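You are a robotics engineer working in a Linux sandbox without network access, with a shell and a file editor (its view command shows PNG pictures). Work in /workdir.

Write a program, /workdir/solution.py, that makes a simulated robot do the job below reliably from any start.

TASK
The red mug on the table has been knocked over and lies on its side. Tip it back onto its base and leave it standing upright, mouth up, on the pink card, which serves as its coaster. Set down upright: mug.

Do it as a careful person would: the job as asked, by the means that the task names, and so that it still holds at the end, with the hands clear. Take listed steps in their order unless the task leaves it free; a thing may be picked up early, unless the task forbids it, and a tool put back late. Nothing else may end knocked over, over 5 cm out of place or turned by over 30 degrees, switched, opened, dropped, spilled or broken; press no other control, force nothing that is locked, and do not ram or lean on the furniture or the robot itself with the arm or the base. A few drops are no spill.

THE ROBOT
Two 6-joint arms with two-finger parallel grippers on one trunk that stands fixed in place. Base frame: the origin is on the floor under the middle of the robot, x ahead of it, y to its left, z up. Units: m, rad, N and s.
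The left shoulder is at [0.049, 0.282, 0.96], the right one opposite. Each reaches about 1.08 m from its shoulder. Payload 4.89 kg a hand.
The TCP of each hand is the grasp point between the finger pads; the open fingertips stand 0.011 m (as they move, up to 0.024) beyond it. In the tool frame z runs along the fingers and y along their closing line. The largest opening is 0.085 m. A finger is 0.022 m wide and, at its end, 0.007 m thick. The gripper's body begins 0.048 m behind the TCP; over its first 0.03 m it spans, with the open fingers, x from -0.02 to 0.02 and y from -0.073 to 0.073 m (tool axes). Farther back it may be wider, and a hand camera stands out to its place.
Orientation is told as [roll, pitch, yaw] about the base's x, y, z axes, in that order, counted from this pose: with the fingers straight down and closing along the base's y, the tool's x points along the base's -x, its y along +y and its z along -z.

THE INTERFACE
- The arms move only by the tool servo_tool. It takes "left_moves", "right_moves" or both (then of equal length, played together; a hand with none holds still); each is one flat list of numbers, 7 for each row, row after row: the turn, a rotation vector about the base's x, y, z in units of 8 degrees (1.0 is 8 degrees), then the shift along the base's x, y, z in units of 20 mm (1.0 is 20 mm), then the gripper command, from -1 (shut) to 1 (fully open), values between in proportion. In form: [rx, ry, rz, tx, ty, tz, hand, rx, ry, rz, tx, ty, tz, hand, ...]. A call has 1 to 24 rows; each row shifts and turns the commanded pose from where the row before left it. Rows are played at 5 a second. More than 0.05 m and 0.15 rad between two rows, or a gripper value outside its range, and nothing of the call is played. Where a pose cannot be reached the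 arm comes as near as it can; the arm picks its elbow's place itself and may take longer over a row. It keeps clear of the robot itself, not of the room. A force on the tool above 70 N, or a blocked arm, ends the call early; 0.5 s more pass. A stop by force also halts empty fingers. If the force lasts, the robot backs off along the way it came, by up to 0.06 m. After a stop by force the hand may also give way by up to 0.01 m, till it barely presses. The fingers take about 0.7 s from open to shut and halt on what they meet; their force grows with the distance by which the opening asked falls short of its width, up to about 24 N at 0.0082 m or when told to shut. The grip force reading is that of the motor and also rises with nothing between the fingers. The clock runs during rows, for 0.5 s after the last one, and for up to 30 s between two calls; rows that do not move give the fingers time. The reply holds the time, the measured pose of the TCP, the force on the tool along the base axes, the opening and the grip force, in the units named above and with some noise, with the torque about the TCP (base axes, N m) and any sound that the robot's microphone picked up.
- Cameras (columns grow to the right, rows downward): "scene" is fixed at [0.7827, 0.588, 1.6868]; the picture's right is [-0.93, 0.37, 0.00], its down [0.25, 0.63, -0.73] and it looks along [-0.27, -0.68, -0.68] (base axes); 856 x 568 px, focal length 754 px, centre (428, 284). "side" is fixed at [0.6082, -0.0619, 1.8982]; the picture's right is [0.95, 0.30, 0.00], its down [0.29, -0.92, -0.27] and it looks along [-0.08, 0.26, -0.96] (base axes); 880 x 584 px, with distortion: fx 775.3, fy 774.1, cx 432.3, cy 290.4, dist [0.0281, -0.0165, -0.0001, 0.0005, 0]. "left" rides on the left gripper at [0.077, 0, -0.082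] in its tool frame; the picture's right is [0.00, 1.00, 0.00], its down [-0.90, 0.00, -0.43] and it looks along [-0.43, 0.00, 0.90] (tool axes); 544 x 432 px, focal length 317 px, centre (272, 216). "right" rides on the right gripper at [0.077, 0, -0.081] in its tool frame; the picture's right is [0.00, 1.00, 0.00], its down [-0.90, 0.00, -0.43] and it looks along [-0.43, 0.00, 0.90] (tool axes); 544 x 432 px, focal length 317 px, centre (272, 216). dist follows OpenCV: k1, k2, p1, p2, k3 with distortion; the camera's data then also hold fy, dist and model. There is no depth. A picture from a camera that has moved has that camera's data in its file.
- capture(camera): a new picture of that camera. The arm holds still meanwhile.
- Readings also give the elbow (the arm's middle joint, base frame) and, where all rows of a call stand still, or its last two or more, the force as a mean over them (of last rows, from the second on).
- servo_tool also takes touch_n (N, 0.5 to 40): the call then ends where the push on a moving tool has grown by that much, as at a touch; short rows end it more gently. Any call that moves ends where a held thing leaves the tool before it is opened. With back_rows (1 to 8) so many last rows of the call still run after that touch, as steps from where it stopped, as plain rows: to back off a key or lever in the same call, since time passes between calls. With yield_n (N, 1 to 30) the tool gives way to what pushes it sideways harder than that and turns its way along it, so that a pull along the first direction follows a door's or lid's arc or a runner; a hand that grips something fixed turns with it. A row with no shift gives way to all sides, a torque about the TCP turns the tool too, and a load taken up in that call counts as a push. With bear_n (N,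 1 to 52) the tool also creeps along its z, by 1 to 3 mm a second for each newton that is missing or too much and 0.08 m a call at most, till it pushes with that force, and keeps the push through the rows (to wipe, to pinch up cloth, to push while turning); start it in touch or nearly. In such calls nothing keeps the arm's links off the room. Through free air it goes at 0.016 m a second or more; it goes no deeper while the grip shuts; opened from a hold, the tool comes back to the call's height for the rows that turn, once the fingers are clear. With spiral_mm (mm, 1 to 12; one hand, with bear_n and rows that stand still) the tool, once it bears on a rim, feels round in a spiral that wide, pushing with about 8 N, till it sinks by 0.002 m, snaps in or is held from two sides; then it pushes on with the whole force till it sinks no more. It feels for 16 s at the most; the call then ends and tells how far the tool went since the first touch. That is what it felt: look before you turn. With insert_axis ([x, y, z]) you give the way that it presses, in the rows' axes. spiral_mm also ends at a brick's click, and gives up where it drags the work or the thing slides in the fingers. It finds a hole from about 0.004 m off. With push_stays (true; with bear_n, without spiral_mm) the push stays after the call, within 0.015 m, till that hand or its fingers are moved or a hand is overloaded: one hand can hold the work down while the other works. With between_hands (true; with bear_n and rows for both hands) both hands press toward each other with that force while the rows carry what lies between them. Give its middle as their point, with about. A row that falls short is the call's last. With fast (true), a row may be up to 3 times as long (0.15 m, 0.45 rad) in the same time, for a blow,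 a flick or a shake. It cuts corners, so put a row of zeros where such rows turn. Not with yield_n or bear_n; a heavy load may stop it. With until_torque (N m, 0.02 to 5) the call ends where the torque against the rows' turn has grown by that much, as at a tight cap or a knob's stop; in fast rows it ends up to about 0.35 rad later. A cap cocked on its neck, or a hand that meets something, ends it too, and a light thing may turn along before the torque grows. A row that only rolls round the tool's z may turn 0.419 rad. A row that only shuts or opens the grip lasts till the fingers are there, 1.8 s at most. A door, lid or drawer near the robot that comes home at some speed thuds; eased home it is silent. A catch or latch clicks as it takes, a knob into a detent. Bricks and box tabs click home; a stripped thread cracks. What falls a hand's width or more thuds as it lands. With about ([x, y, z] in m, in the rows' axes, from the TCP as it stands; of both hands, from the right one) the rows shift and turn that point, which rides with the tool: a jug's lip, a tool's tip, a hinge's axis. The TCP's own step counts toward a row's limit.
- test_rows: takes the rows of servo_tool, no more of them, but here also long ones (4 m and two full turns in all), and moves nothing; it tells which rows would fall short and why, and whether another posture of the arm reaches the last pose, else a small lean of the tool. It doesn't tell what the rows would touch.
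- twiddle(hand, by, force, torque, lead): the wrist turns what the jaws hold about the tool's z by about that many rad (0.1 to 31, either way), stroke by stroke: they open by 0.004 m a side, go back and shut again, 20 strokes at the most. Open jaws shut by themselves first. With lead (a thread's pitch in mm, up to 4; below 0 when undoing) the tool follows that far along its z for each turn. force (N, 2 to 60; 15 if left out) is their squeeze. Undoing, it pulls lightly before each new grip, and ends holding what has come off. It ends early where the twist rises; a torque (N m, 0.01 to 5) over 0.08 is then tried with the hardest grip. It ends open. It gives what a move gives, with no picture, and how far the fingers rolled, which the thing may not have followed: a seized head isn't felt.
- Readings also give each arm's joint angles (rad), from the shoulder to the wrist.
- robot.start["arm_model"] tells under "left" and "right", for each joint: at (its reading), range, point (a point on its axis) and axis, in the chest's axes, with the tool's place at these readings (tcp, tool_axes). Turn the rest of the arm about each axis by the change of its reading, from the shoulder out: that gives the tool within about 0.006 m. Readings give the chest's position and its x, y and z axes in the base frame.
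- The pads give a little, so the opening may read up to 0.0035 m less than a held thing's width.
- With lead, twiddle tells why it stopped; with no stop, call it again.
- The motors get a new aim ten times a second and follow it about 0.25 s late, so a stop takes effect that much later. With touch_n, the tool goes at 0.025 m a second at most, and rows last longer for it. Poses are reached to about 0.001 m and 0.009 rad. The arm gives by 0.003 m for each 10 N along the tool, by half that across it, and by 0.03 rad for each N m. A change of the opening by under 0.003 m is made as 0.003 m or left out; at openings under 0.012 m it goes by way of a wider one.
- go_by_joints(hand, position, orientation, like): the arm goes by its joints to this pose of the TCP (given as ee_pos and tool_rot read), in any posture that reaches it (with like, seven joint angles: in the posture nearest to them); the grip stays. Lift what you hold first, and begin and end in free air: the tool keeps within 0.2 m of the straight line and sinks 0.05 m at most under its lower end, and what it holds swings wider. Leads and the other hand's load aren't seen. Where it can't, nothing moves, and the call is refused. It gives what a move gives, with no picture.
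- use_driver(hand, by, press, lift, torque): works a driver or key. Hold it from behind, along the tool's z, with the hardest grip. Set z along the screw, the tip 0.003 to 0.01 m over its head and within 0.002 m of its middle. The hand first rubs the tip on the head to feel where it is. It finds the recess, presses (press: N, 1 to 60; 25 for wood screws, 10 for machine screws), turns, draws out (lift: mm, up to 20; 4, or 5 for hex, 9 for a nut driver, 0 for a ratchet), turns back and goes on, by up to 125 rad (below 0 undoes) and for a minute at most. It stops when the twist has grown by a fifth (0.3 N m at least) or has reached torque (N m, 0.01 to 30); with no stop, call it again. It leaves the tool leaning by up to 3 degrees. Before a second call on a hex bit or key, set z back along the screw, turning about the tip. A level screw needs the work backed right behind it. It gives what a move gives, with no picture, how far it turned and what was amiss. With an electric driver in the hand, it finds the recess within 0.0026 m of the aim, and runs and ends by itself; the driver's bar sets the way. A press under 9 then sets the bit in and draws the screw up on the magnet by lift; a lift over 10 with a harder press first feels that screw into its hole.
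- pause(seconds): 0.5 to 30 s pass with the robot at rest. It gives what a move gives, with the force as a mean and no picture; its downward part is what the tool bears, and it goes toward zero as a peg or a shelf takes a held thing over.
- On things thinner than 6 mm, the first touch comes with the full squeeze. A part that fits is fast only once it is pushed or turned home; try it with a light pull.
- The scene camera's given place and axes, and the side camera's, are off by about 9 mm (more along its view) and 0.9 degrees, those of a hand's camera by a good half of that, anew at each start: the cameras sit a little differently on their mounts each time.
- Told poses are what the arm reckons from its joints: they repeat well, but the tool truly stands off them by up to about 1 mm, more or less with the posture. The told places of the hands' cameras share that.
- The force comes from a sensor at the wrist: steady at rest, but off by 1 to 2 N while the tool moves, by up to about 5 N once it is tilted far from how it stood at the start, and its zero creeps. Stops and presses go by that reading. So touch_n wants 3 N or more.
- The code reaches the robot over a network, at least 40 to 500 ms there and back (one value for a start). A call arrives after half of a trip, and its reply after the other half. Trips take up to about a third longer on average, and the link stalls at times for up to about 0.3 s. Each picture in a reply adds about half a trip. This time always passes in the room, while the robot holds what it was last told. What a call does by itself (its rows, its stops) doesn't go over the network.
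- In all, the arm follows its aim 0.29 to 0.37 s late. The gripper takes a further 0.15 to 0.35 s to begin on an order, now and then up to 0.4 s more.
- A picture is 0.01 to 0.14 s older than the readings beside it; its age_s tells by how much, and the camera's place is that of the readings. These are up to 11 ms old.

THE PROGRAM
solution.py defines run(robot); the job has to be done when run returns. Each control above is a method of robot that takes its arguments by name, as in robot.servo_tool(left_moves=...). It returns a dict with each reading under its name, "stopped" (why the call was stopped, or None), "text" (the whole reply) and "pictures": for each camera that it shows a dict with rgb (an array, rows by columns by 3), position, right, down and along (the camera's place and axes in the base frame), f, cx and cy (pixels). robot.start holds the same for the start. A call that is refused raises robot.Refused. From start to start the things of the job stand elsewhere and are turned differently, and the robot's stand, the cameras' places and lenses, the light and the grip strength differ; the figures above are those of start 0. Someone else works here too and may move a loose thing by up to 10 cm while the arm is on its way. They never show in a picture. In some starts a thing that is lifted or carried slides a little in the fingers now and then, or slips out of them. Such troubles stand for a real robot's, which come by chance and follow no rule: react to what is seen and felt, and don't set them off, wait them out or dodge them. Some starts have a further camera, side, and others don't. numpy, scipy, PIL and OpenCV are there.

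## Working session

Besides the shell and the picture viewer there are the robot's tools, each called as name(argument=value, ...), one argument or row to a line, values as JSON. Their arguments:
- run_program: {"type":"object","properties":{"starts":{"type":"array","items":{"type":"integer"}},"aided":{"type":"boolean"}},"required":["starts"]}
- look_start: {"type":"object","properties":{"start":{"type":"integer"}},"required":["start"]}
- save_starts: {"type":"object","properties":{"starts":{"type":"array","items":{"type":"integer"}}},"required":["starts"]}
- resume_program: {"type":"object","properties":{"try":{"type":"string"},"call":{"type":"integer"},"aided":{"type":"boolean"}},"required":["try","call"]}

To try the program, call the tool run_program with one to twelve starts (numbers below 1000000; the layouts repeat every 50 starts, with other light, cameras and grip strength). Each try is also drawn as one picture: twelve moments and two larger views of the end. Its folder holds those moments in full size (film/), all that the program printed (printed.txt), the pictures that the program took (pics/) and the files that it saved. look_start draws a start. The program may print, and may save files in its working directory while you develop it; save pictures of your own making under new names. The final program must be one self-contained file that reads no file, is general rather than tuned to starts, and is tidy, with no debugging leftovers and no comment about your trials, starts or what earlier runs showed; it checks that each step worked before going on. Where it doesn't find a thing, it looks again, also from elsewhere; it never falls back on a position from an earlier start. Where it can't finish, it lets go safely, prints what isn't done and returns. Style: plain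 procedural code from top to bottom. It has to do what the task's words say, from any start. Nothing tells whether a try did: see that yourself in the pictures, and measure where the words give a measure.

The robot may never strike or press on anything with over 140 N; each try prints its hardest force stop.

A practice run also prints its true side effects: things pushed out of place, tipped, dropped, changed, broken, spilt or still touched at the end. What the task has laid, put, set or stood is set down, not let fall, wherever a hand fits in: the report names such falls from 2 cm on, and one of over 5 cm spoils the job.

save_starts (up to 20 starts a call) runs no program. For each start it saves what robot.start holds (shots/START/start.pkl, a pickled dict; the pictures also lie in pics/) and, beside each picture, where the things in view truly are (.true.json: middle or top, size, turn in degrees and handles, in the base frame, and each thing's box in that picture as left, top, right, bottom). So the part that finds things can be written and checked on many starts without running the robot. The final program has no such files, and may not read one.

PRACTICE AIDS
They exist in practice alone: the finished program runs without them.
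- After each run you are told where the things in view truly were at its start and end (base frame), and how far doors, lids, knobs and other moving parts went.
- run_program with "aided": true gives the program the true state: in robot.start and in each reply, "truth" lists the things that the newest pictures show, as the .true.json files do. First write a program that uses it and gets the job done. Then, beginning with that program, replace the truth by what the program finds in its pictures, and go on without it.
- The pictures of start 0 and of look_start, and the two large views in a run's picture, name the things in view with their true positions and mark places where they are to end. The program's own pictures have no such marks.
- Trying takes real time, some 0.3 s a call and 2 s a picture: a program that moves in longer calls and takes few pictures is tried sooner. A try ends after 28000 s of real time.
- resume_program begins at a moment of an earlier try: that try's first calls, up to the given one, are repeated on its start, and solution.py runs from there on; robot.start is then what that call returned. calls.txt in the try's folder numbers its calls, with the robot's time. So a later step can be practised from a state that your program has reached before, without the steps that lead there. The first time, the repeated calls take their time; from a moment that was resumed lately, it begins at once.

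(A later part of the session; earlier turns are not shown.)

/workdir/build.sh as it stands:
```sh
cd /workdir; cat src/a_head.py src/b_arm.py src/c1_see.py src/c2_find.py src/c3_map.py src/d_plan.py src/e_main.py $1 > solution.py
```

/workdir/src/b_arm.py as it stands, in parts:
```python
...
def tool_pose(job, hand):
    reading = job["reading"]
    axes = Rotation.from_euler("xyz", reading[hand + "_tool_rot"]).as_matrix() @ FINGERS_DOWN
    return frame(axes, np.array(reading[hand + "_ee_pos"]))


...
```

```bash
cd /workdir && cat src/c1_see* src/c2_find*
```

```text
# ---------------------------------------------------------------- pictures

def camera_pose(picture):
    along = unit(np.array(picture["along"]))
    right = unit(picture["right"] - dot(picture["right"], along) * along)
    return frame_xz(right, along, np.array(picture["position"]))


def make_view(picture, correction=np.eye(4)):
    """A picture with its camera and the colour measures in which each thing stands out."""
    rgb = np.asarray(picture["rgb"], np.float32)
    if picture.get("dist") is not None and len(picture["dist"]) == 5:
        matrix = np.array([[picture["f"], 0, picture["cx"]], [0, picture.get("fy", picture["f"]), picture["cy"]], [0, 0, 1]])
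        rgb = cv2.undistort(rgb, matrix, np.array(picture["dist"], float))
    red, green, blue = np.moveaxis(cv2.GaussianBlur(rgb, (0, 0), 0.8) + 1.0, -1, 0)
    return {"pose": camera_pose(picture) @ correction, "f": picture["f"],
            "centre": np.array([picture["cx"], picture["cy"]]) - 0.5, "hidden": np.zeros(red.shape, np.uint8),
            "red": red - green, "pink": blue - green, "pale": blue - red, "dark": -green,
            "tint": np.dstack([np.log(red / green), np.log(blue / green), np.log(green)])}


def project(view, points):
    """Pixels and depths of points."""
    local = (points - view["pose"][:3, 3]) @ view["pose"][:3, :3]
    return view["centre"] + view["f"] * local[..., :2] / np.maximum(local[..., 2:], 1e-3), local[..., 2]


def sight_line(view, pixels):
    local = (pixels - view["centre"]) / view["f"]
    return unit(np.concatenate([local, np.ones_like(local[..., :1])], -1) @ view["pose"][:3, :3].T)


def sample(image, pixels, outside=np.nan):
    return ndimage.map_coordinates(image, [pixels[..., 1], pixels[..., 0]], order=1, cval=outside, output=np.float32)


def in_sight(view, pixels):
    return sample(view["hidden"], pixels, 1.0) < 0.01


def find_edges(view, pose, curve, reach):
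    """Search across a model curve for its edge: model points, pixel normals, edge pixels, and which were in sight.

    A curve is (points, a point on its inner side, colour measure, 1 if that is higher inside or else -1)."""
    points, inner, measure, sign = curve
    pixels, depth = project(view, placed(pose, points))
    normals = unit(np.gradient(pixels, axis=0)[:, ::-1] * [1, -1])
    normals *= np.sign(dot(normals, pixels - project(view, placed(pose, inner[None]))[0]))[:, None]
    width = max(reach * view["f"] / max(np.median(depth), 0.03), 2.0)
    offsets = np.linspace(-width - 1, width + 1, 2 * int(2 * width) + 5)
    profiles = sign * sample(view[measure], pixels[:, None] + offsets[:, None] * normals[:, None])
    fall = np.nan_to_num(profiles[:, :-4] - profiles[:, 4:])
    peak = np.clip(np.argmax(fall * (1 - 0.4 * (offsets[2:-2] / width) ** 2), axis=1), 1, fall.shape[1] - 2)
    before, top, after = (fall[np.arange(len(peak)), peak + k] for k in (-1, 0, 1))
    fraction = np.clip((after - before) / np.maximum(4 * top - 2 * before - 2 * after, 1e-3), -1, 1)
    edges = pixels + (offsets[peak + 2] + fraction * (offsets[1] - offsets[0]))[:, None] * normals
    seen = in_sight(view, pixels) & (depth > 0.02)
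    good = seen & in_sight(view, edges) & (top > 6)
    return points[good], normals[good], edges[good], seen


def fit_outline(views, outline, pose_of, spread, reaches):
    """Fit a thing's outline to the edges in one or two views. pose_of maps offsets of about that spread to its pose.

    The sight lines of two views may pass each other a little. Returns the pose and the share of the outline in
    sight that lies on an edge."""
    slack = 0.003 * unit(np.cross(UP, views[0]["pose"][:3, 3] - views[-1]["pose"][:3, 3]))

    def seen_from(k, values):
        return shifted(pose_of(values[:-1] * spread), (-1) ** k * values[-1] * slack)

    values = np.zeros(len(spread) + 1)
    for reach in reaches:
        found = []
        for k, view in enumerate(views):
            pose = seen_from(k, values)
            parts = [find_edges(view, pose, curve, reach) for curve in outline((np.linalg.inv(pose) @ view["pose"])[:3, 3])]
            if parts:
                found.append([k] + [np.concatenate(column) for column in zip(*parts)])
        if sum(len(points) for _, points, *_ in found) < 12:
            return pose, 0.0

        def errors(trial):
            return np.concatenate([dot(project(views[k], placed(seen_from(k, trial), points))[0] - edges, normals)
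                                   for k, points, normals, edges, _ in found] + [trial])

        result = least_squares(errors, values, loss="soft_l1" if reach > 0.005 else "cauchy", x_scale="jac", max_nfev=12)
        values = result.x
    on_edge = np.exp(-0.5 * (result.fun[:-len(values)] / 1.2) ** 2).sum()
    return pose_of(values[:-1] * spread), on_edge / sum(seen.sum() for *_, seen in found)


def nudged(pose, offsets):
    """The pose shifted and turned along its own axes by six offsets."""
    return pose @ frame(turn(offsets[3:]), offsets[:3])


# ---------------------------------------------------------------- the hand cameras

FINGER_TIP, FINGER_TOP, FINGER_SIDE = 0.0110, 0.0090, -0.0110


def finger_outline(half):
    """Edges of the finger pads as the hand's own camera sees them, in the tool frame."""
    curves = []
    for side in (1, -1):
        inner = np.array([0.004, side * (half + 0.004), -0.005])
        for first, last, count in (([FINGER_TOP, half + 0.0015, FINGER_TIP], [FINGER_TOP, half + 0.0055, FINGER_TIP], 10),
                                   ([0.005, half, FINGER_TIP], [-0.005, half, FINGER_TIP], 10),
                                   ([FINGER_SIDE, half, 0.003], [FINGER_SIDE, half, -0.02], 16)):
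            curves.append((np.linspace(first, last, count) * [1, side, 1], inner, "dark", 1))
    return curves


def calibrate(job, hand, pictures):
    """The correction of a hand camera's given pose that puts its open fingers where its pictures show them."""
    view = make_view(pictures[0])
    view["pose"] = job["mounts"][hand]
    view["dark"] = np.mean([make_view(picture)["dark"] for picture in pictures], axis=0)
    curves = finger_outline(job["reading"][hand + "_gripper_width"] / 2)
    fits = []
    for across, down in itertools.product((0.0, -0.005, 0.005), repeat=2):
        guess = shifted(np.eye(4), view["pose"][:3, :2] @ [across, down])
        fits.append(fit_outline([view], lambda eye: curves, lambda v: nudged(guess, v),
                                [0.003] * 3 + [0.002] * 3, (0.005, 0.003, 0.0015)))
    pose, share = max(fits, key=lambda fit: fit[1])
    return np.linalg.inv(pose @ view["pose"]) @ view["pose"], share


def hand_view(job, hand, picture):
    """A view from a hand camera, corrected, with the part that its fingers cover marked as hidden."""
    view = make_view(picture, job["corrections"][hand])
    own = dict(view, pose=job["mounts"][hand] @ job["corrections"][hand])
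    half = job["reading"][hand + "_gripper_width"] / 2
    finger = np.array([[x * wide, half + y, z] for x in (-1, 1) for wide, y, z in (
        (0.012, -0.001, 0.012), (0.012, 0.009, 0.012), (0.012, 0.017, -0.002), (0.012, -0.001, -0.04), (0.02, 0.04, -0.035))])
    for side in (1, -1):
        hull = cv2.convexHull(np.round(project(own, finger * [1, side, 1])[0]).astype(np.int32))
        cv2.fillConvexPoly(view["hidden"], hull, 1)
    return view



# ---------------------------------------------------------------- finding the mug and the card

CELL = 0.002


def arc(radius, height, first=0.0, last=2 * np.pi, count=24):
    return radius * level(np.linspace(first, last, count)) + height * UP


def wall(height):
    return MUG_RADIUS + MUG_TAPER * height


def end_outline(eye, end):
    """The edges at the mug's mouth (end 1) or base (-1) that show from an eye in its frame."""
    cap, rounding = (MOUTH_RADIUS, 0.002) if end > 0 else (BASE_RADIUS, 0.004)
    facing, top = np.arctan2(eye[1], eye[0]), end * MUG_HEIGHT / 2
    slope = end * unit(eye - top * UP)[2]
    if slope > 0.1:
        curves = [(arc(cap, top, facing - 1.3, facing + 1.3), top * UP, "red", -1),
                  (arc(cap, top, facing + 1.45, facing + 2 * np.pi - 1.45), top * UP, "pale", 1)]
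        return curves if end > 0 and slope > 0.3 else curves[:1]
    half = 0.85 * np.arccos(min(wall(eye[2]) / max(np.hypot(*eye[:2]), 1e-6), 1.0))
    out = arc(1.0, 0.0, facing - half, facing + half)
    core = (wall(top) - rounding) * out + (top - end * rounding) * UP
    across = end * unit(dot(eye - core, out)[:, None] * UP - (eye - core)[:, 2:] * out)
    return [(core + rounding * across, -top * UP, "red", 1)] if half > 0.4 else []


def mug_outline(eye):
    """The edges of the mug that show from an eye in its frame: its ends, its sides and the back of its handle."""
    curves = end_outline(eye, 1) + end_outline(eye, -1)
    facing, half = np.arctan2(eye[1], eye[0]), np.arccos(min(wall(eye[2]) / max(np.hypot(*eye[:2]), 1e-6), 1.0))
    for angle in (facing - half, facing + half):
        if half > 0.5 and np.cos(angle) < 0.5:
            heights = np.linspace(-0.038, 0.04, 20)[:, None]
            curves.append((wall(heights) * level(angle) + heights * UP, np.zeros(3), "red", 1))
    core = (HANDLE[1:] + HANDLE[:-1]) / 2
    core = np.insert(HANDLE, np.arange(1, len(HANDLE)), core, axis=0)
    across = unit(np.cross(np.gradient(core, axis=0), eye - core))
    rim = core + 0.005 * across * np.sign(dot(across, core - HANDLE[[0, -1]].mean(0)))[:, None]
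    free = np.abs(np.cross(unit((eye - rim) * [1, 1, 0]), rim * [1, 1, 0])[:, 2]) > MUG_RADIUS + 0.008
    if free.sum() > 5:
        curves.append((rim[free], HANDLE[[0, -1]].mean(0), "red", 1))
    return curves


def card_outline(eye):
    return [(np.linspace(CARD_CORNERS[k - 1], CARD_CORNERS[k], 24)[2:-2], np.zeros(3), "pink", 1) for k in range(4)]


def is_red(view):
    return (view["tint"][..., 0] > 0.55) & (view["red"] > 25)


def is_pink(view):
    reddish, bluish, light = np.moveaxis(view["tint"], -1, 0)
    return (reddish > 0.04) & (reddish < 0.5) & (bluish > 0.02) & (reddish + bluish > 0.1) & (light > 4)


def on_plane(eye, points, height):
    """Where the sight lines from the eye through the points meet a level plane."""
    return eye + (points - eye) * (height - eye[2]) / np.minimum(points[..., 2:] - eye[2], -1e-3)


def from_above(view, image, centre, cells, cell=CELL):
    """An image of the view laid onto the level square round centre; 0 where the view shows nothing."""
    across = cell * (np.arange(2 * cells + 1) - cells)
    pixels, depth = project(view, centre + np.dstack(np.meshgrid(across, across, 0.0)))
    return sample(image, pixels, 0.0) * (in_sight(view, pixels) & (depth > 0.02))


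def to_cells(points, cells, cell=CELL):
    return np.round(points[..., :2] / cell + cells).astype(np.int32)


def sightings(views, is_colour):
    """Patches of a colour that are not thin: eye, sight line and solid angle of each."""
    found = []
    for view in views:
        mask = cv2.morphologyEx(is_colour(view).astype(np.uint8), cv2.MORPH_OPEN, np.ones((5, 5), np.uint8))
        _, _, stats, middles = cv2.connectedComponentsWithStats(mask)
        for area, middle in zip(stats[1:, cv2.CC_STAT_AREA], middles[1:]):
            line = sight_line(view, middle)
            if area > 120 and line[2] < -0.2:
                found.append((view["pose"][:3, 3], line, area * dot(line, view["pose"][:3, 2]) ** 3 / view["f"] ** 2))
    return found


def rough_place(found, thing, table):
    """Where most sightings of the right size agree on the mug or the card, and how well; (None, 0) if nowhere."""
    if not found:
        return None, 0.0
    eyes, lines, angles = (np.array(column) for column in zip(*found))
    places = np.array([on_plane(eye, eye + line, table + MUG_RADIUS * (thing == "mug")) for eye, line in zip(eyes, lines)])
    areas = angles * dot(places - eyes, places - eyes)
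    ratio = np.log(areas / 0.006 if thing == "mug" else areas / -lines[:, 2] / CARD_SIZE.prod())
    fitting = np.exp(-0.5 * (ratio / np.where(ratio > 0, 0.5, 1.0)) ** 2)
    fitting *= (places[:, 0] > 0.2) & (np.linalg.norm(places[:, :2], axis=1) < 1.25)
    support = fitting * np.exp(-0.5 * (np.linalg.norm(places[:, None] - places, axis=-1) / 0.035) ** 2)
    best = support[np.argmax(support.sum(1) * (fitting > 0))]
    return (best @ places / best.sum(), best.sum()) if best.sum() > 0.15 else (None, 0.0)


def rough_table(reds, pinks):
    """The height of the table at which the sightings agree best."""
    heights = np.arange(0.55, 1.1, 0.005)
    return heights[np.argmax([rough_place(reds, "mug", z)[1] + rough_place(pinks, "card", z)[1] for z in heights])]


def matches(evidence, poses, stencil):
    """Slide each pose's stencils over the views' evidence to where they collect the most of it; best first."""
    scored = []
    for pose in poses:
        scores = sum(cv2.matchTemplate(image, stencil(pose, k), cv2.TM_CCORR) for k, image in enumerate(evidence))
        _, top, _, where = cv2.minMaxLoc(scores)
        scored.append((top, shifted(pose, np.r_[CELL * (np.array(where) - len(scores) // 2), 0])))
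    return sorted(scored, key=lambda entry: -entry[0])


def mug_hull(margin=0.0):
    return np.vstack([arc(wall(end) + margin, end + np.sign(end) * margin) for end in (-0.0455, 0.046)])


def mug_stencil(eye, mug, height, cells=55):
    """Where an eye sees the mug's glaze (1) and its open or unglazed end (below 0) against a level plane."""
    def flat(points):
        return to_cells(on_plane(eye, placed(mug, points), height) - mug[:3, 3], cells)

    stencil = np.zeros((2 * cells + 1, 2 * cells + 1), np.float32)
    cv2.polylines(stencil, [flat(HANDLE)], False, 1, 4)
    cv2.fillConvexPoly(stencil, cv2.convexHull(flat(mug_hull(-0.001))), 1)
    for end, radius in ((1, MOUTH_RADIUS), (-1, BASE_RADIUS)):
        if end * dot(eye - mug[:3, 3], mug[:3, 2]) > MUG_HEIGHT / 2:
            cv2.fillConvexPoly(stencil, flat(arc(radius - 0.001, end * MUG_HEIGHT / 2)), 0)
    return stencil


def table_tint(view, near):
    """The usual colour round a place on the table, in this view."""
    around = project(view, near + np.vstack([arc(radius, 0.0) for radius in (0.07, 0.1, 0.13)]))[0]
    around = np.round(around[in_sight(view, around)]).astype(int)
    return np.median(view["tint"][around[:, 1], around[:, 0]], axis=0) if len(around) else np.zeros(3)


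def refine(views, outline, guess):
    """Edge fit of a thing at rest, which may shift and turn on the table."""
    return fit_outline(views, outline, lambda v: frame(turn(v[3] * UP) @ guess[:3, :3], guess[:3, 3] + v[:3]),
                       [0.01, 0.01, 0.01, 0.1], (0.015, 0.008, 0.004, 0.002))


def fit_mug(views, near, table):
    """The pose of the mug about there, lying or standing either way, and the share of its outline that fits."""
    middle = np.r_[near[:2], table + 0.043]
    evidence = [from_above(view, np.clip((view["tint"][..., 0] - table_tint(view, np.r_[near[:2], table])[0] - 0.3) / 0.1, -1, 1),
                           middle, 80) for view in views]
    poses = [kind(np.r_[near[:2], table + height], heading, way)
             for kind, height in ((lying_pose, MUG_RADIUS), (standing_pose, MUG_HEIGHT / 2))
             for heading in np.radians(np.arange(0.0, 360.0, 10.0)) for way in (1, -1)]
    scored = matches(evidence, poses, lambda pose, k: mug_stencil(views[k]["pose"][:3, 3], pose, middle[2]))
    guesses = []
    for score, pose in scored:
        if score > 0.8 * scored[0][0] and all(dot(pose[:3, 2], other[:3, 2]) < 0.7 for _, other in guesses):
            guesses.append((score, pose))
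    fits = [(*refine(views, mug_outline, pose), score / scored[0][0]) for score, pose in guesses[:4]]
    fit_mug.fits = fits
    return max(fits, key=lambda fit: fit[1] + fit[2])[:2] if fits else (None, 0.0)


def fit_card(views, near, table):
    """The pose of the card about there, and the share of its outline that fits."""
    centre = np.r_[near[:2], table]

    def stencil(pose, _):
        return cv2.fillConvexPoly(np.zeros((81, 81), np.float32), to_cells(placed(pose, CARD_CORNERS) - centre, 40), 1)

    evidence = [from_above(view, 2.0 * is_pink(view) - 1.0, centre, 100) for view in views]
    guess = matches(evidence, [frame(turn(heading * UP), centre) for heading in np.radians(np.arange(0.0, 180.0, 6.0))], stencil)[0][1]
    return refine(views, card_outline, guess)
```

```bash
cd /workdir && cat src/c3_map* src/d_plan*
```

```text
def held_pose(job, hand, expected):
    """Where the mug sits in the tool frame, from the end of it that faces the hand's camera; None if that isn't seen."""
    view = make_view(job["robot"].capture(camera=hand)["pictures"][hand])
    view["pose"] = job["mounts"][hand] @ job["corrections"][hand]
    end = np.sign(dot(view["pose"][:3, 3] - expected[:3, 3], expected[:3, 2]))
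    mouth = placed(expected, end * MUG_HEIGHT / 2 * UP[None])[0]

    def pose_of(v):
        return frame(turn(v[3:]) @ expected[:3, :3], mouth + v[:3] + turn(v[3:]) @ (expected[:3, 3] - mouth))

    pose, share = fit_outline([view], lambda eye: end_outline(eye, end), pose_of,
                              [0.005, 0.001, 0.005, 0.01, 0.05, 0.01], (0.012, 0.008, 0.004, 0.002))
    held_pose.debug = view, pose, share
    return pose if share > 0.35 else None


# ---------------------------------------------------------------- the map of the table

MAP_CENTRE, MAP_CELLS, MAP_CELL = np.array([0.7, 0.0, 0.0]), 70, 0.01
MAP_REACHES = (0.01, 0.02, 0.05, 0.08)


def disc(radius):
    return cv2.getStructuringElement(cv2.MORPH_ELLIPSE, (2 * round(radius / MAP_CELL) + 1,) * 2)


def map_index(points):
    cells = np.clip(to_cells(points - MAP_CENTRE, MAP_CELLS, MAP_CELL), 0, 2 * MAP_CELLS)
    return cells[..., 1], cells[..., 0]


def ground(job, points, reach):
    """The height of the table or of its clutter within MAP_REACHES[reach] of each point."""
    return job["table"] + job["heights"][(reach, *map_index(points))]


def cover(view, points):
    """The view with the convex thing spanned by the points marked as hidden."""
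    pixels, depth = project(view, points)
    hidden = view["hidden"].copy()
    if depth.min() > 0.02:
        cv2.fillConvexPoly(hidden, cv2.convexHull(np.round(pixels).astype(np.int32)), 1)
    return dict(view, hidden=hidden)


def without_mug(view, mug, margin):
    handle = [HANDLE + step for step in (0.007 + margin) * np.r_[np.eye(3), -np.eye(3)]]
    return cover(cover(view, placed(mug, mug_hull(margin))), placed(mug, np.vstack(handle)))


def relief(pair, table, cells=340, cell=0.0025):
    """The heights over the table, per map cell, from two views of one camera that stand side by side along y."""
    heights = np.full((2 * MAP_CELLS + 1,) * 2, np.nan, np.float32)
    pair = sorted(pair, key=lambda view: view["pose"][1, 3])
    eye, base, centre = pair[0]["pose"][:3, 3], pair[1]["pose"][:3, 3] - pair[0]["pose"][:3, 3], MAP_CENTRE + table * UP
    details = [view["tint"][..., 2] - cv2.GaussianBlur(view["tint"][..., 2], (0, 0), 4) for view in pair]
    laid = [from_above(view, np.clip(128 + 400 * detail, 1, 255), centre, cells, cell).T.astype(np.uint8)
            for view, detail in zip(pair, details)]
    matcher = cv2.StereoSGBM_create(minDisparity=-20, numDisparities=48, blockSize=7, P1=400, P2=3000, preFilterCap=31,
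                                    uniquenessRatio=10, speckleWindowSize=100, speckleRange=1, mode=cv2.STEREO_SGBM_MODE_HH)
    shift = matcher.compute(*laid) / 16
    valid = (shift > -4) & (cv2.erode(np.minimum(*laid), np.ones((7, 7))) > 0)
    if valid.sum() < 5000 or base[1] < 0.03 or np.hypot(base[0], base[2]) > 0.1 * base[1]:
        return heights
    shift, spots = shift[valid], np.c_[np.argwhere(valid) - cells, np.ones(valid.sum())]
    for tolerance in (1.5, 1.0, 0.6, 0.4):  # level the table's top
        flat = np.abs(shift) < tolerance
        shift -= spots @ np.linalg.lstsq(spots[flat], shift[flat], rcond=None)[0]
    height = (eye[2] - table) * shift / (base[1] / cell + shift)
    np.fmax.at(heights, map_index(on_plane(eye, centre + spots * [cell, cell, 0], table + height[:, None])), height)
    return heights


def map_table(job, pairs, mug, card):
    """Note how far each place lies within the table's edges, and how high the clutter near it reaches."""
    maps = [relief([without_mug(view, mug, 0.014) for view in pair], job["table"]) for pair in pairs]
    heights = np.nan_to_num(np.fmin.reduce(maps), nan=-1.0)
    for points in (placed(mug, mug_hull(0.012)), placed(card, 0.8 * CARD_CORNERS)):
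        cv2.fillConvexPoly(heights, cv2.convexHull(to_cells(points - MAP_CENTRE, MAP_CELLS, MAP_CELL)), 0.0)
    labels, _ = ndimage.label(cv2.morphologyEx(heights, cv2.MORPH_OPEN, disc(0.02)) > -0.015)
    top = np.argwhere(labels == 1 + np.argmax(np.bincount(labels.ravel(), minlength=2)[1:]))[:, ::-1]
    top = cv2.convexHull(np.vstack([top, to_cells(mug[:3, 3] - MAP_CENTRE, MAP_CELLS, MAP_CELL)]).astype(np.int32))
    job["inside"] = MAP_CELL * ndimage.distance_transform_edt(cv2.fillConvexPoly(np.zeros(heights.shape, np.uint8), top, 1))
    labels, _ = ndimage.label(ndimage.binary_opening((heights > 0.015) & (job["inside"] > 0)))
    heights *= (labels > 0) & (np.bincount(labels.ravel())[labels] > 8)
    job["heights"] = np.array([cv2.dilate(heights, disc(reach)) for reach in MAP_REACHES])
    map_table.debug = maps, heights


# ---------------------------------------------------------------- planning

# The open hand as balls in the tool frame: x, y, z, radius.
HAND_BALLS = np.array([[x, y, 0.013, 0.0] for x in (-0.011, 0.011) for y in (-0.05, 0.05)]
                      + [[0, y, -0.06, 0.022] for y in (-0.055, 0.055)]
                      + [[0, 0, -0.09, 0.042], [0, 0, -0.14, 0.045], [0, 0, -0.19, 0.045], [0.086, 0, -0.1, 0.032]])
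HOUSING_RADIUS = 0.07
MUG_POINTS = np.vstack([HANDLE[::2]] + [arc(MUG_RADIUS, end * MUG_HEIGHT, count=9)[1:] for end in (-0.5, 0.0, 0.5)])
CARRY_HEIGHT = 0.018
# Grips: slant of the fingers in degrees, and how far the TCP lies along the mug's axis and beyond it. The palm stays clear.
GRIP_SHAPES = ((0, 0.004, 0.002), (10, 0.004, 0.002), (15, 0.004, 0.002), (20, 0.004, 0.0), (25, 0.006, -0.003),
               (40, 0.028, 0.0), (60, 0.024, 0.002))


def clearance(job, hand, poses):
    """Least room (m) between the table with its clutter and the hand or wrist, beyond a safety gap."""
    balls, housings = placed(poses, HAND_BALLS[:, :3]), solve_arm(job["arms"][hand], poses)[2]
    gaps = np.where(HAND_BALLS[:, 3] > 0, HAND_BALLS[:, 3] + 0.01, 0.003)
    fingers = balls[..., 2] - gaps - ground(job, balls, np.digitize(HAND_BALLS[:, 3], [0.01, 0.04]))
    return np.minimum(fingers.min(-1), (housings[..., 2] - HOUSING_RADIUS - 0.015 - ground(job, housings, 3)).min(-1))


def way_out(pose, distance):
    """The pose that far up and back, reached without any shift along the fingers' closing line."""
    closing, fingers = pose[..., :3, 1], pose[..., :3, 2]
    return shifted(pose, distance * unit(UP - closing[..., 2:] * closing - 0.3 * fingers))


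def working_margin(job, hand, poses):
    """The room at poses where the hand takes or leaves the mug, and on the way out of them; below 0 they are unusable."""
    arm = job["arms"][hand]
    return np.min([posture_margin(arm, poses), posture_margin(arm, way_out(poses, 0.08)), 3 * clearance(job, hand, poses)], axis=0)


def all_grips():
    """Ways to take the mug across its body, clear of the handle: tool poses in the mug's frame, and what each costs.

    The hand leans towards one end of the mug, which its camera then sees. Grips at the middle hold best."""
    poses, costs = [], []
    for (slant, along, depth), around, end in itertools.product(GRIP_SHAPES, (129, -129, 140, -140, 180), (1, -1)):
        out, cos, sin = level(np.radians(around)), np.cos(np.radians(slant)), np.sin(np.radians(slant))
        fingers = -cos * out - sin * end * UP
        poses.append(frame_xz(cos * end * UP - sin * out, fingers, along * end * UP + depth * fingers))
        costs.append(30 * along + 0.02 * min(abs(slant - 16), 15) + 0.2 * (abs(around) != 129))
    return np.array(poses), np.array(costs)


def open_places(job, spacing, room):
    """Places on the table at least room from its edges, with no clutter near."""
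    steps = np.arange(-MAP_CELLS, MAP_CELLS, spacing) * MAP_CELL
    places = MAP_CENTRE + np.stack(np.meshgrid(steps, steps, job["table"]), -1).reshape(-1, 3)
    return places[(job["inside"][map_index(places)] >= room) & (ground(job, places, 3) <= job["table"])]


def carry_path(job, hand, mug, goal, grip):
    """Poses that take the held mug to above its goal, low over the table, and their cost; (None, inf) if out of reach.

    The mug is turned on its way to a place well within the table's edges, and from there only shifted."""
    arm, start, end = job["arms"][hand], mug[:3, 3] * [1, 1, 0], goal[:3, 3] * [1, 1, 0]
    places = open_places(job, 4, 0.1) * [1, 1, 0]
    lengths = np.linalg.norm(places - start, axis=1) + np.linalg.norm(places - end, axis=1)
    places = np.vstack([end, places[np.argsort(lengths)[:40]]])
    staged = frame(goal[:3, :3], places + goal[2, 3] * UP)
    first, last = solve_arm(arm, mug @ grip)[0], solve_arm(arm, staged @ grip)[0]
    t, rest = np.linspace(0, 1, 25)[:, None], np.linspace(0, 1, 11)[1:, None]
    shares = np.array([np.c_[np.repeat(t ** lead, 5, axis=1), 1 - (1 - t) ** lead] for lead in (1, 2, 0.6)])[:, None]
    joints = first + shares * (last - first)[:, None]
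    turning = tool_poses(arm, joints.reshape(-1, 6)).reshape(3, len(places), len(t), 4, 4) @ np.linalg.inv(grip)
    turning[:, :, 0], turning[..., :3, 3] = mug, start + t * (places - start)[:, None]
    shifting = frame(goal[:3, :3], places[:, None] + rest * (end - places)[:, None])
    paths = np.concatenate([np.concatenate([part, shifting], axis=1) for part in turning])
    paths[..., 2, 3] = job["table"] + underside(paths)

    points = placed(paths, MUG_POINTS)
    needed = np.maximum((ground(job, points, 1) - points[..., 2]).max(-1), -clearance(job, hand, paths @ grip))
    lift = CARRY_HEIGHT + ndimage.maximum_filter1d(np.maximum(needed, 0), 3)
    paths[..., 2, 3] += lift
    near_edge = np.maximum(0.12 - job["inside"][map_index(paths[..., :3, 3])], 0) * np.hypot(paths[..., 0, 2], paths[..., 1, 2])
    length = np.linalg.norm(np.diff(paths[..., :3, 3], axis=1), axis=-1).sum(1)
    margin = posture_margin(arm, paths @ grip).min(1)
    costs = 2 * length + 30 * (lift.max(1) - CARRY_HEIGHT) + 20 * near_edge.max(1) - 10 * np.minimum(margin, 0.015)
    costs[margin < 0] = np.inf
    return (paths[np.argmin(costs)], costs.min()) if margin.max() >= 0 else (None, np.inf)


def plan_move(job, mug, goals, goal_costs, held=None):
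    """The best hand, grip, goal and path by which the mug can be taken to one of the goals; None if there is none.

    held is the hand and grip that hold the mug already, if any."""
    grips, grip_costs = (held[1][None], [0.0]) if held else all_grips()
    options = []
    for hand in held[:1] if held else HANDS:
        at_mug = np.ones(1) if held else working_margin(job, hand, mug @ grips)
        for k in np.flatnonzero(at_mug > 0):
            at_goal = working_margin(job, hand, goals @ grips[k])
            joints = solve_arm(job["arms"][hand], np.concatenate([[mug], goals]) @ grips[k])[0]
            costs = (goal_costs + grip_costs[k] + 0.1 * np.abs(joints[1:] - joints[0]).max(1)
                     - 20 * min(at_mug[k], 0.012) - 15 * np.minimum(at_goal, 0.03))
            options += [(costs[g], hand, k, g) for g in np.flatnonzero(at_goal > 0)]
    best, lowest = None, np.inf
    for rank, (cost, hand, k, g) in enumerate(sorted(options)[:150]):
        if best and rank >= 25:
            break
        path, more = carry_path(job, hand, mug, goals[g], grips[k])
        if cost + more < lowest:
            best, lowest = {"hand": hand, "grip": grips[k], "goal": goals[g], "path": path}, cost + more
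    return best


def card_goals(job, card):
    """The mug standing in the middle of the card with its handle any way round, dearer where that is cramped."""
    centre = np.r_[card[:2, 3], card[2, 3] + MUG_HEIGHT / 2]
    goals = np.array([standing_pose(centre, heading) for heading in np.radians(np.arange(0.0, 360.0, 10.0))])
    handles = placed(goals, HANDLE)
    return goals, 2.0 * (ground(job, handles, 1) > handles[..., 2] - 0.005).any(1)


def halfway_goals(job, mug, card):
    """Ways to stand or lay the mug on open table from which one more grip takes it to the card."""
    places = open_places(job, 7, 0.12)
    places = places[np.linalg.norm(places - card[:3, 3], axis=1) > 0.12]
    places = places[np.argsort(np.linalg.norm(places - (mug[:3, 3] + card[:3, 3]) / 2, axis=1))[:6]]
    goals = np.array([pose for place in places for heading in np.radians(np.arange(0.0, 360.0, 30.0))
                      for pose in (standing_pose(place + MUG_HEIGHT / 2 * UP, heading),
                                   *(lying_pose(place + MUG_RADIUS * UP, heading, side) for side in (1, -1)))]).reshape(-1, 4, 4)
    costs = np.full(len(goals), np.inf)
    for hand, (grip, cost) in itertools.product(HANDS, zip(*all_grips())):
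        if len(goals) and working_margin(job, hand, card_goals(job, card)[0] @ grip).max() > 0.005:
            costs = np.where(working_margin(job, hand, goals @ grip) > 0.01, np.minimum(costs, cost), costs)
    return goals[costs < np.inf], (costs + 0.3 * (goals[:, 2, 2] < 0.5))[costs < np.inf]
```

```bash
cd /workdir && cat src/e_main*
```

```text
# ---------------------------------------------------------------- looking

SEARCH_PLACES = ((0.5, 0.0), (0.85, 0.0), (0.7, 0.35), (0.7, -0.35))


def travel(job, hand, goal):
    """Bring the empty hand to a pose, keeping it well over the table except straight above both ends."""
    safe = job["table"] + 0.2
    first, last = (shifted(pose, UP * max(safe - pose[2, 3], 0)) for pose in (tool_pose(job, hand), goal))
    poses = joint_line(job["arms"][hand], first, last)
    poses[:, 2, 3] = np.maximum(poses[:, 2, 3], safe)
    poses[:, 2, 3] += np.clip(0.03 - clearance(job, hand, poses), 0, 0.1)
    return follow(job, hand, [*poses, goal], OPEN)


def capture(job, camera):
    return job["robot"].capture(camera=camera)["pictures"][camera]


def look_at(job, target):
    """Point both hand cameras at a place from either side. Each gives two views, the nearer one first."""
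    over = np.array([np.clip(target[0] - 0.12, 0.33, 0.7), np.clip(target[1], -0.25, 0.25), job["table"] + 0.4])
    eyes = {hand: over + [0, 0.2 * job["arms"][hand]["side"], 0] for hand in HANDS}
    in_the_way = [np.linalg.norm(eyes[other] - tool_pose(job, hand)[:3, 3]) for hand, other in (HANDS, HANDS[::-1])]
    pairs = []
    for hand in HANDS if in_the_way[0] < in_the_way[1] else HANDS[::-1]:
        pose = viewing_pose(job, hand, eyes[hand], target)
        travel(job, hand, shifted(pose, [0, 0.06 * job["arms"][hand]["side"], 0]))
        outer = capture(job, hand)
        follow(job, hand, [pose], OPEN)
        pictures = [capture(job, hand), outer]
        if job["calibrated"][hand] < 0.8:
            correction, share = calibrate(job, hand, [job["robot"].start["pictures"][hand], *pictures])
            if share > job["calibrated"][hand]:
                job["corrections"][hand], job["calibrated"][hand] = correction, share
        pairs.append([hand_view(job, hand, picture) for picture in pictures])
    return pairs


def find(job, thing, hint, mug=None):
    """Find the mug or the card: at the hint, else where the fixed cameras show it, else all over the table.

    Returns its pose, or None, and the pairs of views that showed it."""
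    is_colour, fit, height = (is_red, fit_mug, underside) if thing == "mug" else (is_pink, fit_card, lambda pose: 0.002)
    for near in (hint, "fixed", *(np.r_[place, job["table"]] for place in SEARCH_PLACES)):
        if isinstance(near, str):
            views = [make_view(capture(job, camera)) for camera in job["robot"].start["pictures"] if camera not in HANDS]
            near = rough_place(sightings(views, is_colour), thing, job["table"])[0]
        for _ in range(3):
            if near is None:
                break
            pairs = look_at(job, near)
            views = [pair[0] if mug is None else without_mug(pair[0], mug, 0.005) for pair in pairs]
            spot = rough_place(sightings(views, is_colour), thing, job["table"])[0]
            places = [near] if spot is None or np.linalg.norm((spot - near)[:2]) < 0.03 else [near, spot]
            pose, share = max((fit(views, place, job["table"]) for place in places), key=lambda found: found[1])
            if share > 0.55 and np.linalg.norm((pose[:3, 3] - near)[:2]) < 0.1:
                job["table"] = pose[2, 3] - height(pose)
                return pose, pairs
            near = pose[:3, 3] if share > 0.55 else places[1] if len(places) > 1 else None
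    return None, []


def moved_card(job, hand, card):
    """The card's new pose if the hand's camera clearly shows it somewhere else, or None."""
    pose, share = fit_card([hand_view(job, hand, capture(job, hand))], card[:3, 3], card[2, 3])
    if share > 0.7 and np.linalg.norm((pose - card)[:2, 3]) > 0.018:
        eye = np.array(tool_pose(job, hand) @ job["mounts"][hand])[:3, 3]
        return frame(pose[:3, :3], on_plane(eye, pose[:3, 3], card[2, 3]))
    return None


# ---------------------------------------------------------------- handling the mug

def let_go(job, hand):
    set_grip(job, hand, OPEN)
    follow(job, hand, [way_out(tool_pose(job, hand), 0.08)], OPEN, step=0.012)


def present_grip(job, hand, grip):
    """The grip as it is now, given the last one known; None if the mug is gone or no longer sits firmly."""
    held = held_pose(job, hand, np.linalg.inv(grip)) if holds_mug(job, hand) else None
    if held is None:
        return None
    grip = np.linalg.inv(held)
    short_of_axis = -dot(grip[:2, 3], unit(grip[:2, 2]))
    return grip if short_of_axis < 0.009 and abs(grip[2, 3]) < 0.04 else None


def pick_up(job, hand, mug, grip):
    """Close the hand round the mug after a last look from near by. Returns the grip that it has, or None."""
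    if not travel(job, hand, way_out(mug @ grip, 0.08)):
        print("The hand did not get above the mug.")
        return None
    seen, share = refine([hand_view(job, hand, capture(job, hand))], mug_outline, mug)
    spin, shift = difference(mug, seen)
    if share < 0.4 or np.linalg.norm(shift) > 0.02 or np.linalg.norm(spin) > 0.2:
        print("The mug is no longer where it was.")
        return None
    pose = seen @ grip
    if follow(job, hand, [way_out(pose, 0.065)], OPEN, step=0.012):
        follow(job, hand, [pose], OPEN, step=0.005, touch_n=5)
    if np.linalg.norm((tool_pose(job, hand) - pose)[:3, 3]) < 0.006:
        set_grip(job, hand, HOLD)
        grip = present_grip(job, hand, np.linalg.inv(seen) @ tool_pose(job, hand))
        if grip is not None:
            return grip
    print("The fingers did not get round the mug.")
    let_go(job, hand)
    return None


def lower(job, hand, pose):
    """Lower the held mug from that pose until it rests on something. True if it does."""
    depths = np.arange(0.0, 0.1, 0.002)
    room = clearance(job, hand, shifted(frame(pose[:3, :3], np.tile(pose[:3, 3], (len(depths), 1))), -depths[:, None] * UP))
    depth = depths[room > min(room[0], 0) - 0.0081].max()
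    follow(job, hand, [shifted(pose, -depth * UP)], HOLD, step=0.003, touch_n=4)
    return bool(job["reading"]["stopped"])


def carry(job, plan, grip, card):
    """Take the held mug along its path, checking after each stretch how it sits and, if given, where the card is.

    Returns the tool pose that sets the mug on its goal, or None if it has to be put down before."""
    hand, other = plan["hand"], HANDS[plan["hand"] == "left"]
    path, count = plan["path"], 1
    for _ in range(40):
        arrived = follow(job, hand, path[:count] @ grip, HOLD, step=0.025, angle=0.1)
        grip = present_grip(job, hand, grip) if arrived else None
        if grip is None:
            print("The mug slipped." if arrived or not holds_mug(job, hand) else "The arm was held up.")
            return None
        path = path[count:]
        poses = np.concatenate([path, [plan["goal"]]]) @ grip
        elsewhere = None if card is None else moved_card(job, other, card)
        if elsewhere is not None or min(posture_margin(job["arms"][hand], poses).min(), clearance(job, hand, poses).min()) < -0.006:
            print("The mug has shifted in the fingers." if elsewhere is None else "The card has been moved.")
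            card = card if elsewhere is None else elsewhere
            goals = (plan["goal"][None], 0.0) if card is None else card_goals(job, card)
            plan = plan_move(job, tool_pose(job, hand) @ np.linalg.inv(grip), *goals, held=(hand, grip))
            if plan is None:
                return None
            path = plan["path"]
        if not len(path):
            return plan["goal"] @ grip
        spins, shifts = difference(np.concatenate([[tool_pose(job, hand) @ np.linalg.inv(grip)], path[:-1]]), path)
        effort = np.cumsum(np.maximum(np.linalg.norm(shifts, axis=1) / 0.09, np.linalg.norm(spins, axis=1) / 0.5))
        count = max(np.searchsorted(effort, 1.001 * effort[-1] / np.ceil(effort[-1] + 1e-6)), 1)
    return None


def move_mug(job, plan, mug, card, to_card):
    """Pick the mug up, carry it to the plan's goal and set it down; or, if it slips, put it down where it is."""
    hand, other = plan["hand"], HANDS[plan["hand"] == "left"]
    eye = np.array([0.45, 0.42 * job["arms"][other]["side"], job["table"] + 0.43])
    travel(job, other, viewing_pose(job, other, eye, card[:3, 3]))
    grip = pick_up(job, hand, mug, plan["grip"])
    if grip is None:
        return mug[:3, 3]
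    pose = carry(job, plan, grip, card if to_card else None)
    if pose is not None:
        follow(job, hand, [shifted(pose, 0.01 * UP)], HOLD, step=0.008)
    if job["reading"][hand + "_grasp_force"] > 5:
        lower(job, hand, tool_pose(job, hand))
    place = tool_pose(job, hand)[:3, 3]
    let_go(job, hand)
    return place


# ---------------------------------------------------------------- the job

def begin(robot):
    """What is known from the start: the arms, the cameras, and roughly the table, the mug and the card."""
    job = {"robot": robot, "reading": robot.start, "arms": {hand: arm_geometry(robot.start, hand) for hand in HANDS},
           "corrections": {hand: np.eye(4) for hand in HANDS}, "calibrated": {hand: 0.4 for hand in HANDS},
           "heights": np.zeros((len(MAP_REACHES), 2 * MAP_CELLS + 1, 2 * MAP_CELLS + 1))}
    pictures = robot.start["pictures"]
    job["mounts"] = {hand: np.linalg.inv(tool_pose(job, hand)) @ camera_pose(pictures[hand]) for hand in HANDS}
    views = [make_view(picture) for picture in pictures.values()]
    reds, pinks = sightings(views, is_red), sightings(views, is_pink)
    job["table"] = rough_table(reds, pinks)
    return job, rough_place(reds, "mug", job["table"])[0], rough_place(pinks, "card", job["table"])[0]


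def run(robot):
    job, mug_hint, card_hint = begin(robot)
    for attempts_left in range(12, -1, -1):
        mug, mug_pairs = find(job, "mug", mug_hint)
        card, card_pairs = find(job, "card", card_hint, mug)
        if mug is None or card is None:
            print(f"Not done: the {'mug' if mug is None else 'card'} was not found on the table.")
            return
        mug_hint, card_hint = mug[:3, 3], card[:3, 3]
        upright, offset = mug[2, 2] > 0.9, np.linalg.norm((mug - card)[:2, 3])
        if upright and offset < 0.012:
            print(f"Done: the mug stands upright on the card, {1000 * offset:.0f} mm from its middle.")
            return
        if not attempts_left:
            break
        map_table(job, mug_pairs + card_pairs, mug, card)
        direct = plan_move(job, mug, *card_goals(job, card))
        plan = direct or plan_move(job, mug, *halfway_goals(job, mug, card))
        if plan:
            mug_hint = move_mug(job, plan, mug, card, bool(direct))
        else:
            print("No way was found to take the mug.")
    print(f"Not done: the mug {'stands' if upright else 'is not upright,'} {1000 * offset:.0f} mm from the middle of the card.")
```

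```bash
cd /workdir && bash build.sh && python -c "import solution" && cat src/dev_gather.py && ls runs
```

```text
import pickle
LOG=[]
def snap(job,tag,c):
    r={**job['reading'],**job['robot'].capture(camera=c)}; LOG.append((tag,c,r))
def run(robot):
    r=robot.start
    job={'robot':robot,'reading':r,'arms':{h:arm_geometry(r,h) for h in HANDS},'mounts':{},'corrections':{h:np.eye(4) for h in HANDS}}
    for h in HANDS: job['mounts'][h]=np.linalg.inv(tool_pose(job,h))@camera_pose(r['pictures'][h])
    LOG.append(('start',None,r))
    views=[hand_view(job,c,p) if c in HANDS else make_view(p) for c,p in r['pictures'].items()]
    reds,pinks=sightings(views,is_red),sightings(views,is_pink)
    job['table']=z=rough_table(reds,pinks)
    later=[]
    for name,t in (('card',rough_place(pinks,'card',z)[0]),('mug',rough_place(reds,'mug',z)[0])):
        for h in HANDS:
            eye=t*[1,1,0]+[-0.12,0.2*job['arms'][h]['side'],z+0.4]; eye[0]=max(eye[0],0.33)
            P=viewing_pose(job,h,eye,t)
            if not travel(job,h,shifted(P,[0,0.06*job['arms'][h]['side'],0])): print('short',h,name)
            snap(job,'pair_'+name,h); later.append(LOG.pop())
            follow(job,h,[P],OPEN)
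            snap(job,'look_'+name,h)
    pickle.dump(LOG+later,open('log.pkl','wb'))
002_start0
003_start0
004_start0
005_start1
005_start12
005_start19
005_start2
005_start3
005_start4
005_start5
005_start9
006_start1
006_start2
006_start3
006_start5
007_start4
008_start10
008_start11
008_start13
008_start52
008_start53
008_start6
008_start7
008_start8
```

run_program(
  starts=[0],
)

```text
start 0: the program ran to its end; ended at 104 s after 77 calls; force stops 0; side effects: none; picture: runs/009_start0/film.png
truly, at the start (base frame, m): mug middle [0.819, 0.055, 0.851], turned -73.0 degrees; job card top [0.48, 0.149, 0.822], turned -30.0 degrees
truly, at the end (base frame, m): mug middle [0.47, 0.162, 0.87], turned 120.0 degrees; job card top [0.48, 0.149, 0.822], turned -30.0 degrees; job card middle [0.48, 0.149, 0.821], turned 155.0 degrees; pronged insert middle [0.651, -0.014, 0.856], slid to 0.0 (shut 0.0, open 0.009); leg block middle [0.651, -0.014, 0.835], turned 135.0 degrees
truly, parts that move: pronged insert slides from 0 (shut) to 9 (open) mm: 0 at the start, 0 to 0 on the way, 0 at the end; third standing dowel slides from 0 (shut) to 12 (open) mm: 0 at the start, 0 to 0 on the way, 0 at the end; second standing dowel slides from 0 (shut) to 12 (open) mm: 0 at the start, 0 to 0 on the way, 0 at the end; second rail bolt slides from 0 (shut) to 6 (open) mm: 0 at the start, 0 to 0 on the way, 0 at the end
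Done: the mug stands upright on the card, 3 mm from its middle.
```

View /workdir/runs/009_start0/film.png

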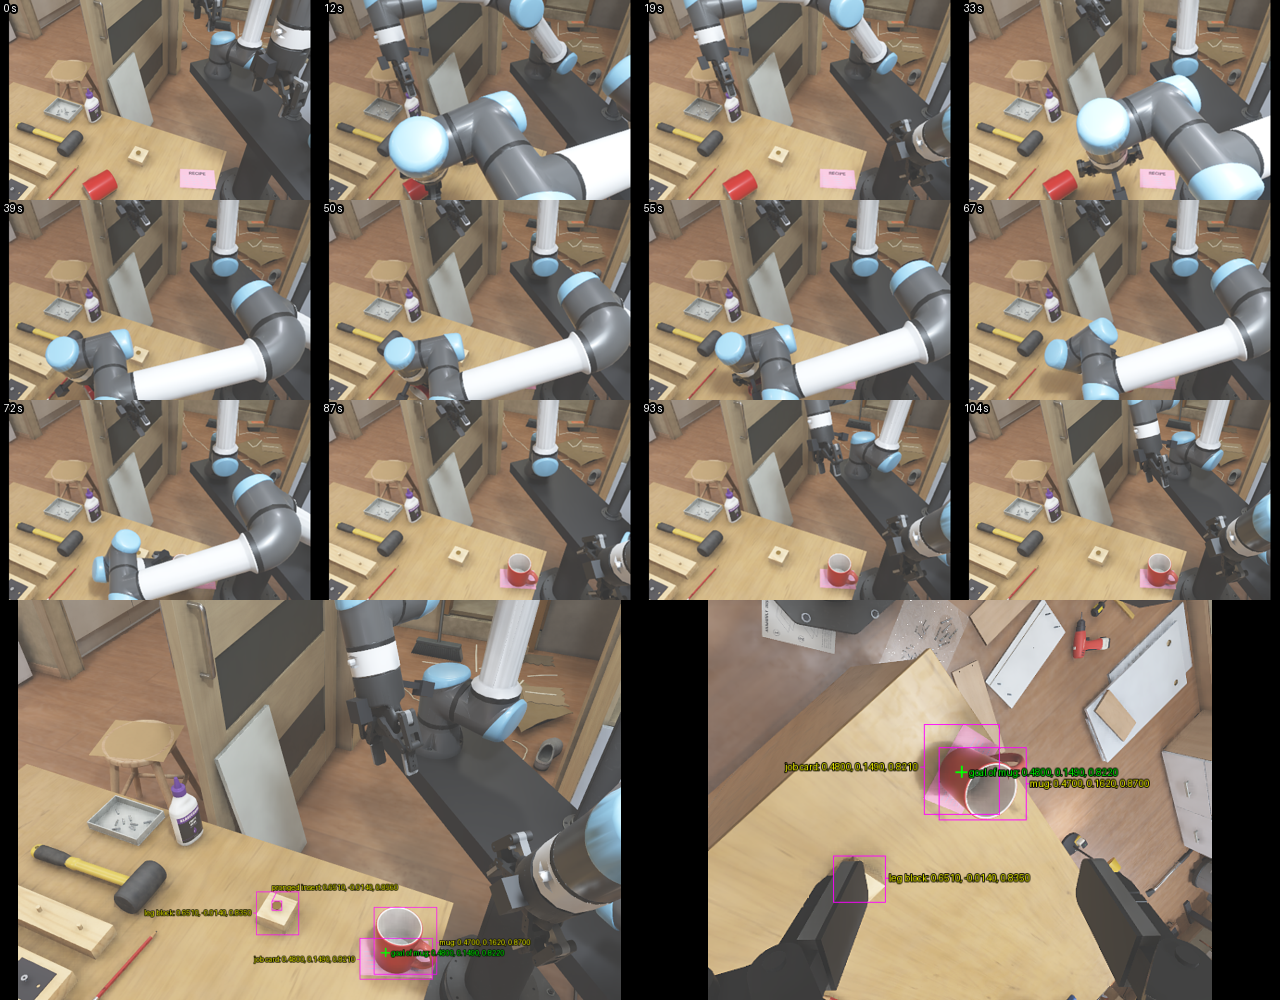

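```bash
cd /workdir && cat runs/009_start0/calls.txt | cut -c1-170; ls runs/009_start0 runs/009_start0/pics runs/009_start0/film
```

```text
1 3.7 s servo_tool
2 3.9 s capture
3 5.7 s servo_tool
4 6.0 s capture
5 10.2 s servo_tool
6 10.4 s capture
7 12.2 s servo_tool
8 12.5 s capture
9 16.7 s servo_tool
10 17.0 s capture
11 18.8 s servo_tool
12 19.0 s capture
13 22.7 s servo_tool
14 22.9 s capture
15 24.7 s servo_tool
16 24.9 s capture
17 29.4 s servo_tool
18 33.4 s servo_tool
19 37.2 s servo_tool
20 37.5 s capture
21 38.7 s servo_tool
22 42.8 s servo_tool
23 44.7 s servo_tool
24 45.0 s capture
25 46.2 s servo_tool
26 46.4 s capture
27 46.8 s capture
28 49.2 s servo_tool
29 49.5 s capture
30 49.8 s capture
31 52.3 s servo_tool
32 52.5 s capture
33 52.9 s capture
34 55.2 s servo_tool
35 55.4 s capture
36 55.8 s capture
37 58.1 s servo_tool
38 58.3 s capture
39 58.6 s capture
40 60.9 s servo_tool
41 61.1 s capture
42 61.5 s capture
43 63.9 s servo_tool
44 64.1 s capture
45 64.4 s capture
46 66.7 s servo_tool
47 66.9 s capture
48 67.2 s capture
49 69.5 s servo_tool
50 69.7 s capture
51 70.1 s capture
52 72.1 s servo_tool
53 72.3 s capture
54 72.7 s capture
55 74.9 s servo_tool
56 75.2 s capture
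57 75.5 s capture
58 76.8 s servo_tool
59 78.4 s servo_tool
60 80.3 s servo_tool
61 83.0 s servo_tool
62 87.3 s servo_tool
63 87.6 s capture
64 89.4 s servo_tool
65 89.6 s capture
66 92.8 s servo_tool
67 93.0 s capture
68 94.9 s servo_tool
69 95.1 s capture
70 97.2 s servo_tool
71 97.5 s capture
72 99.3 s servo_tool
73 99.5 s capture
74 101.4 s servo_tool
75 101.6 s capture
76 103.4 s servo_tool
77 103.6 s capture
runs/009_start0:
calls.txt
film
film.png
pics
printed.txt
solution.py

runs/009_start0/film:
00_0s.png
01_12s.png
02_19s.png
03_33s.png
04_39s.png
05_50s.png
06_55s.png
07_67s.png
08_72s.png
09_87s.png
10_93s.png
11_104s.png

runs/009_start0/pics:
000_left.json
000_left.png
000_right.json
000_right.png
000_scene.json
000_scene.png
000_side.json
000_side.png
002_left.json
002_left.png
005_left.json
005_left.png
007_right.json
007_right.png
010_right.json
010_right.png
012_left.json
012_left.png
015_left.json
015_left.png
017_right.json
017_right.png
020_right.json
020_right.png
025_left.json
025_left.png
031_left.json
031_left.png
033_left.json
033_left.png
034_right.json
034_right.png
036_left.json
036_left.png
037_right.json
037_right.png
040_left.json
040_left.png
041_right.json
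041_right.png
044_left.json
044_left.png
045_right.json
045_right.png
047_left.json
047_left.png
048_right.json
048_right.png
051_left.json
051_left.png
052_right.json
052_right.png
054_left.json
054_left.png
055_right.json
055_right.png
058_left.json
058_left.png
059_right.json
059_right.png
061_left.json
061_left.png
062_right.json
062_right.png
065_left.json
065_left.png
066_right.json
066_right.png
068_left.json
068_left.png
069_right.json
069_right.png
077_left.json
077_left.png
079_left.json
079_left.png
082_right.json
082_right.png
084_right.json
084_right.png
086_right.json
086_right.png
089_right.json
089_right.png
091_left.json
091_left.png
093_left.json
093_left.png
```

```bash
cd /workdir && cat > src/dev_log.py <<'EOF'


import pickle, time
_run, _held_pose = run, held_pose
EVENTS = []
class Proxy:
    def __init__(self, robot):
        self.robot, self.start, self.Refused = robot, robot.start, robot.Refused
    def __getattr__(self, name):
        def call(**kw):
            r = getattr(self.robot, name)(**kw)
            EVENTS.append((name, {k: v for k, v in kw.items() if 'moves' not in k}, [k for k in kw if 'moves' in k], {k: v for k, v in r.items() if k != 'pictures'}))
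            return r
        return call
def held_pose(job, hand, expected):
    pose = _held_pose(job, hand, expected)
    EVENTS.append(('held', pose, expected, tool_pose(job, hand)))
    return pose
_plan_move, _find, _map_table = plan_move, find, map_table
def plan_move(job, mug, goals, costs, held=None):
    plan = _plan_move(job, mug, goals, costs, held)
    EVENTS.append(('plan', plan, mug, held))
    return plan
def find(job, thing, hint, mug=None):
    out = _find(job, thing, hint, mug)
    EVENTS.append(('find', thing, out[0], job['table']))
    return out
def map_table(job, pairs, mug, card):
    _map_table(job, pairs, mug, card)
    EVENTS.append(('map', {k: v for k, v in job.items() if k not in ('robot', 'reading')}, mug, card))
def run(robot):
    try:
        _run(Proxy(robot))
    finally:
        pickle.dump(EVENTS, open('events.pkl', 'wb'))
EOF
bash build.sh src/dev_log.py && python -c "import solution"
```

```text
(no output)
```

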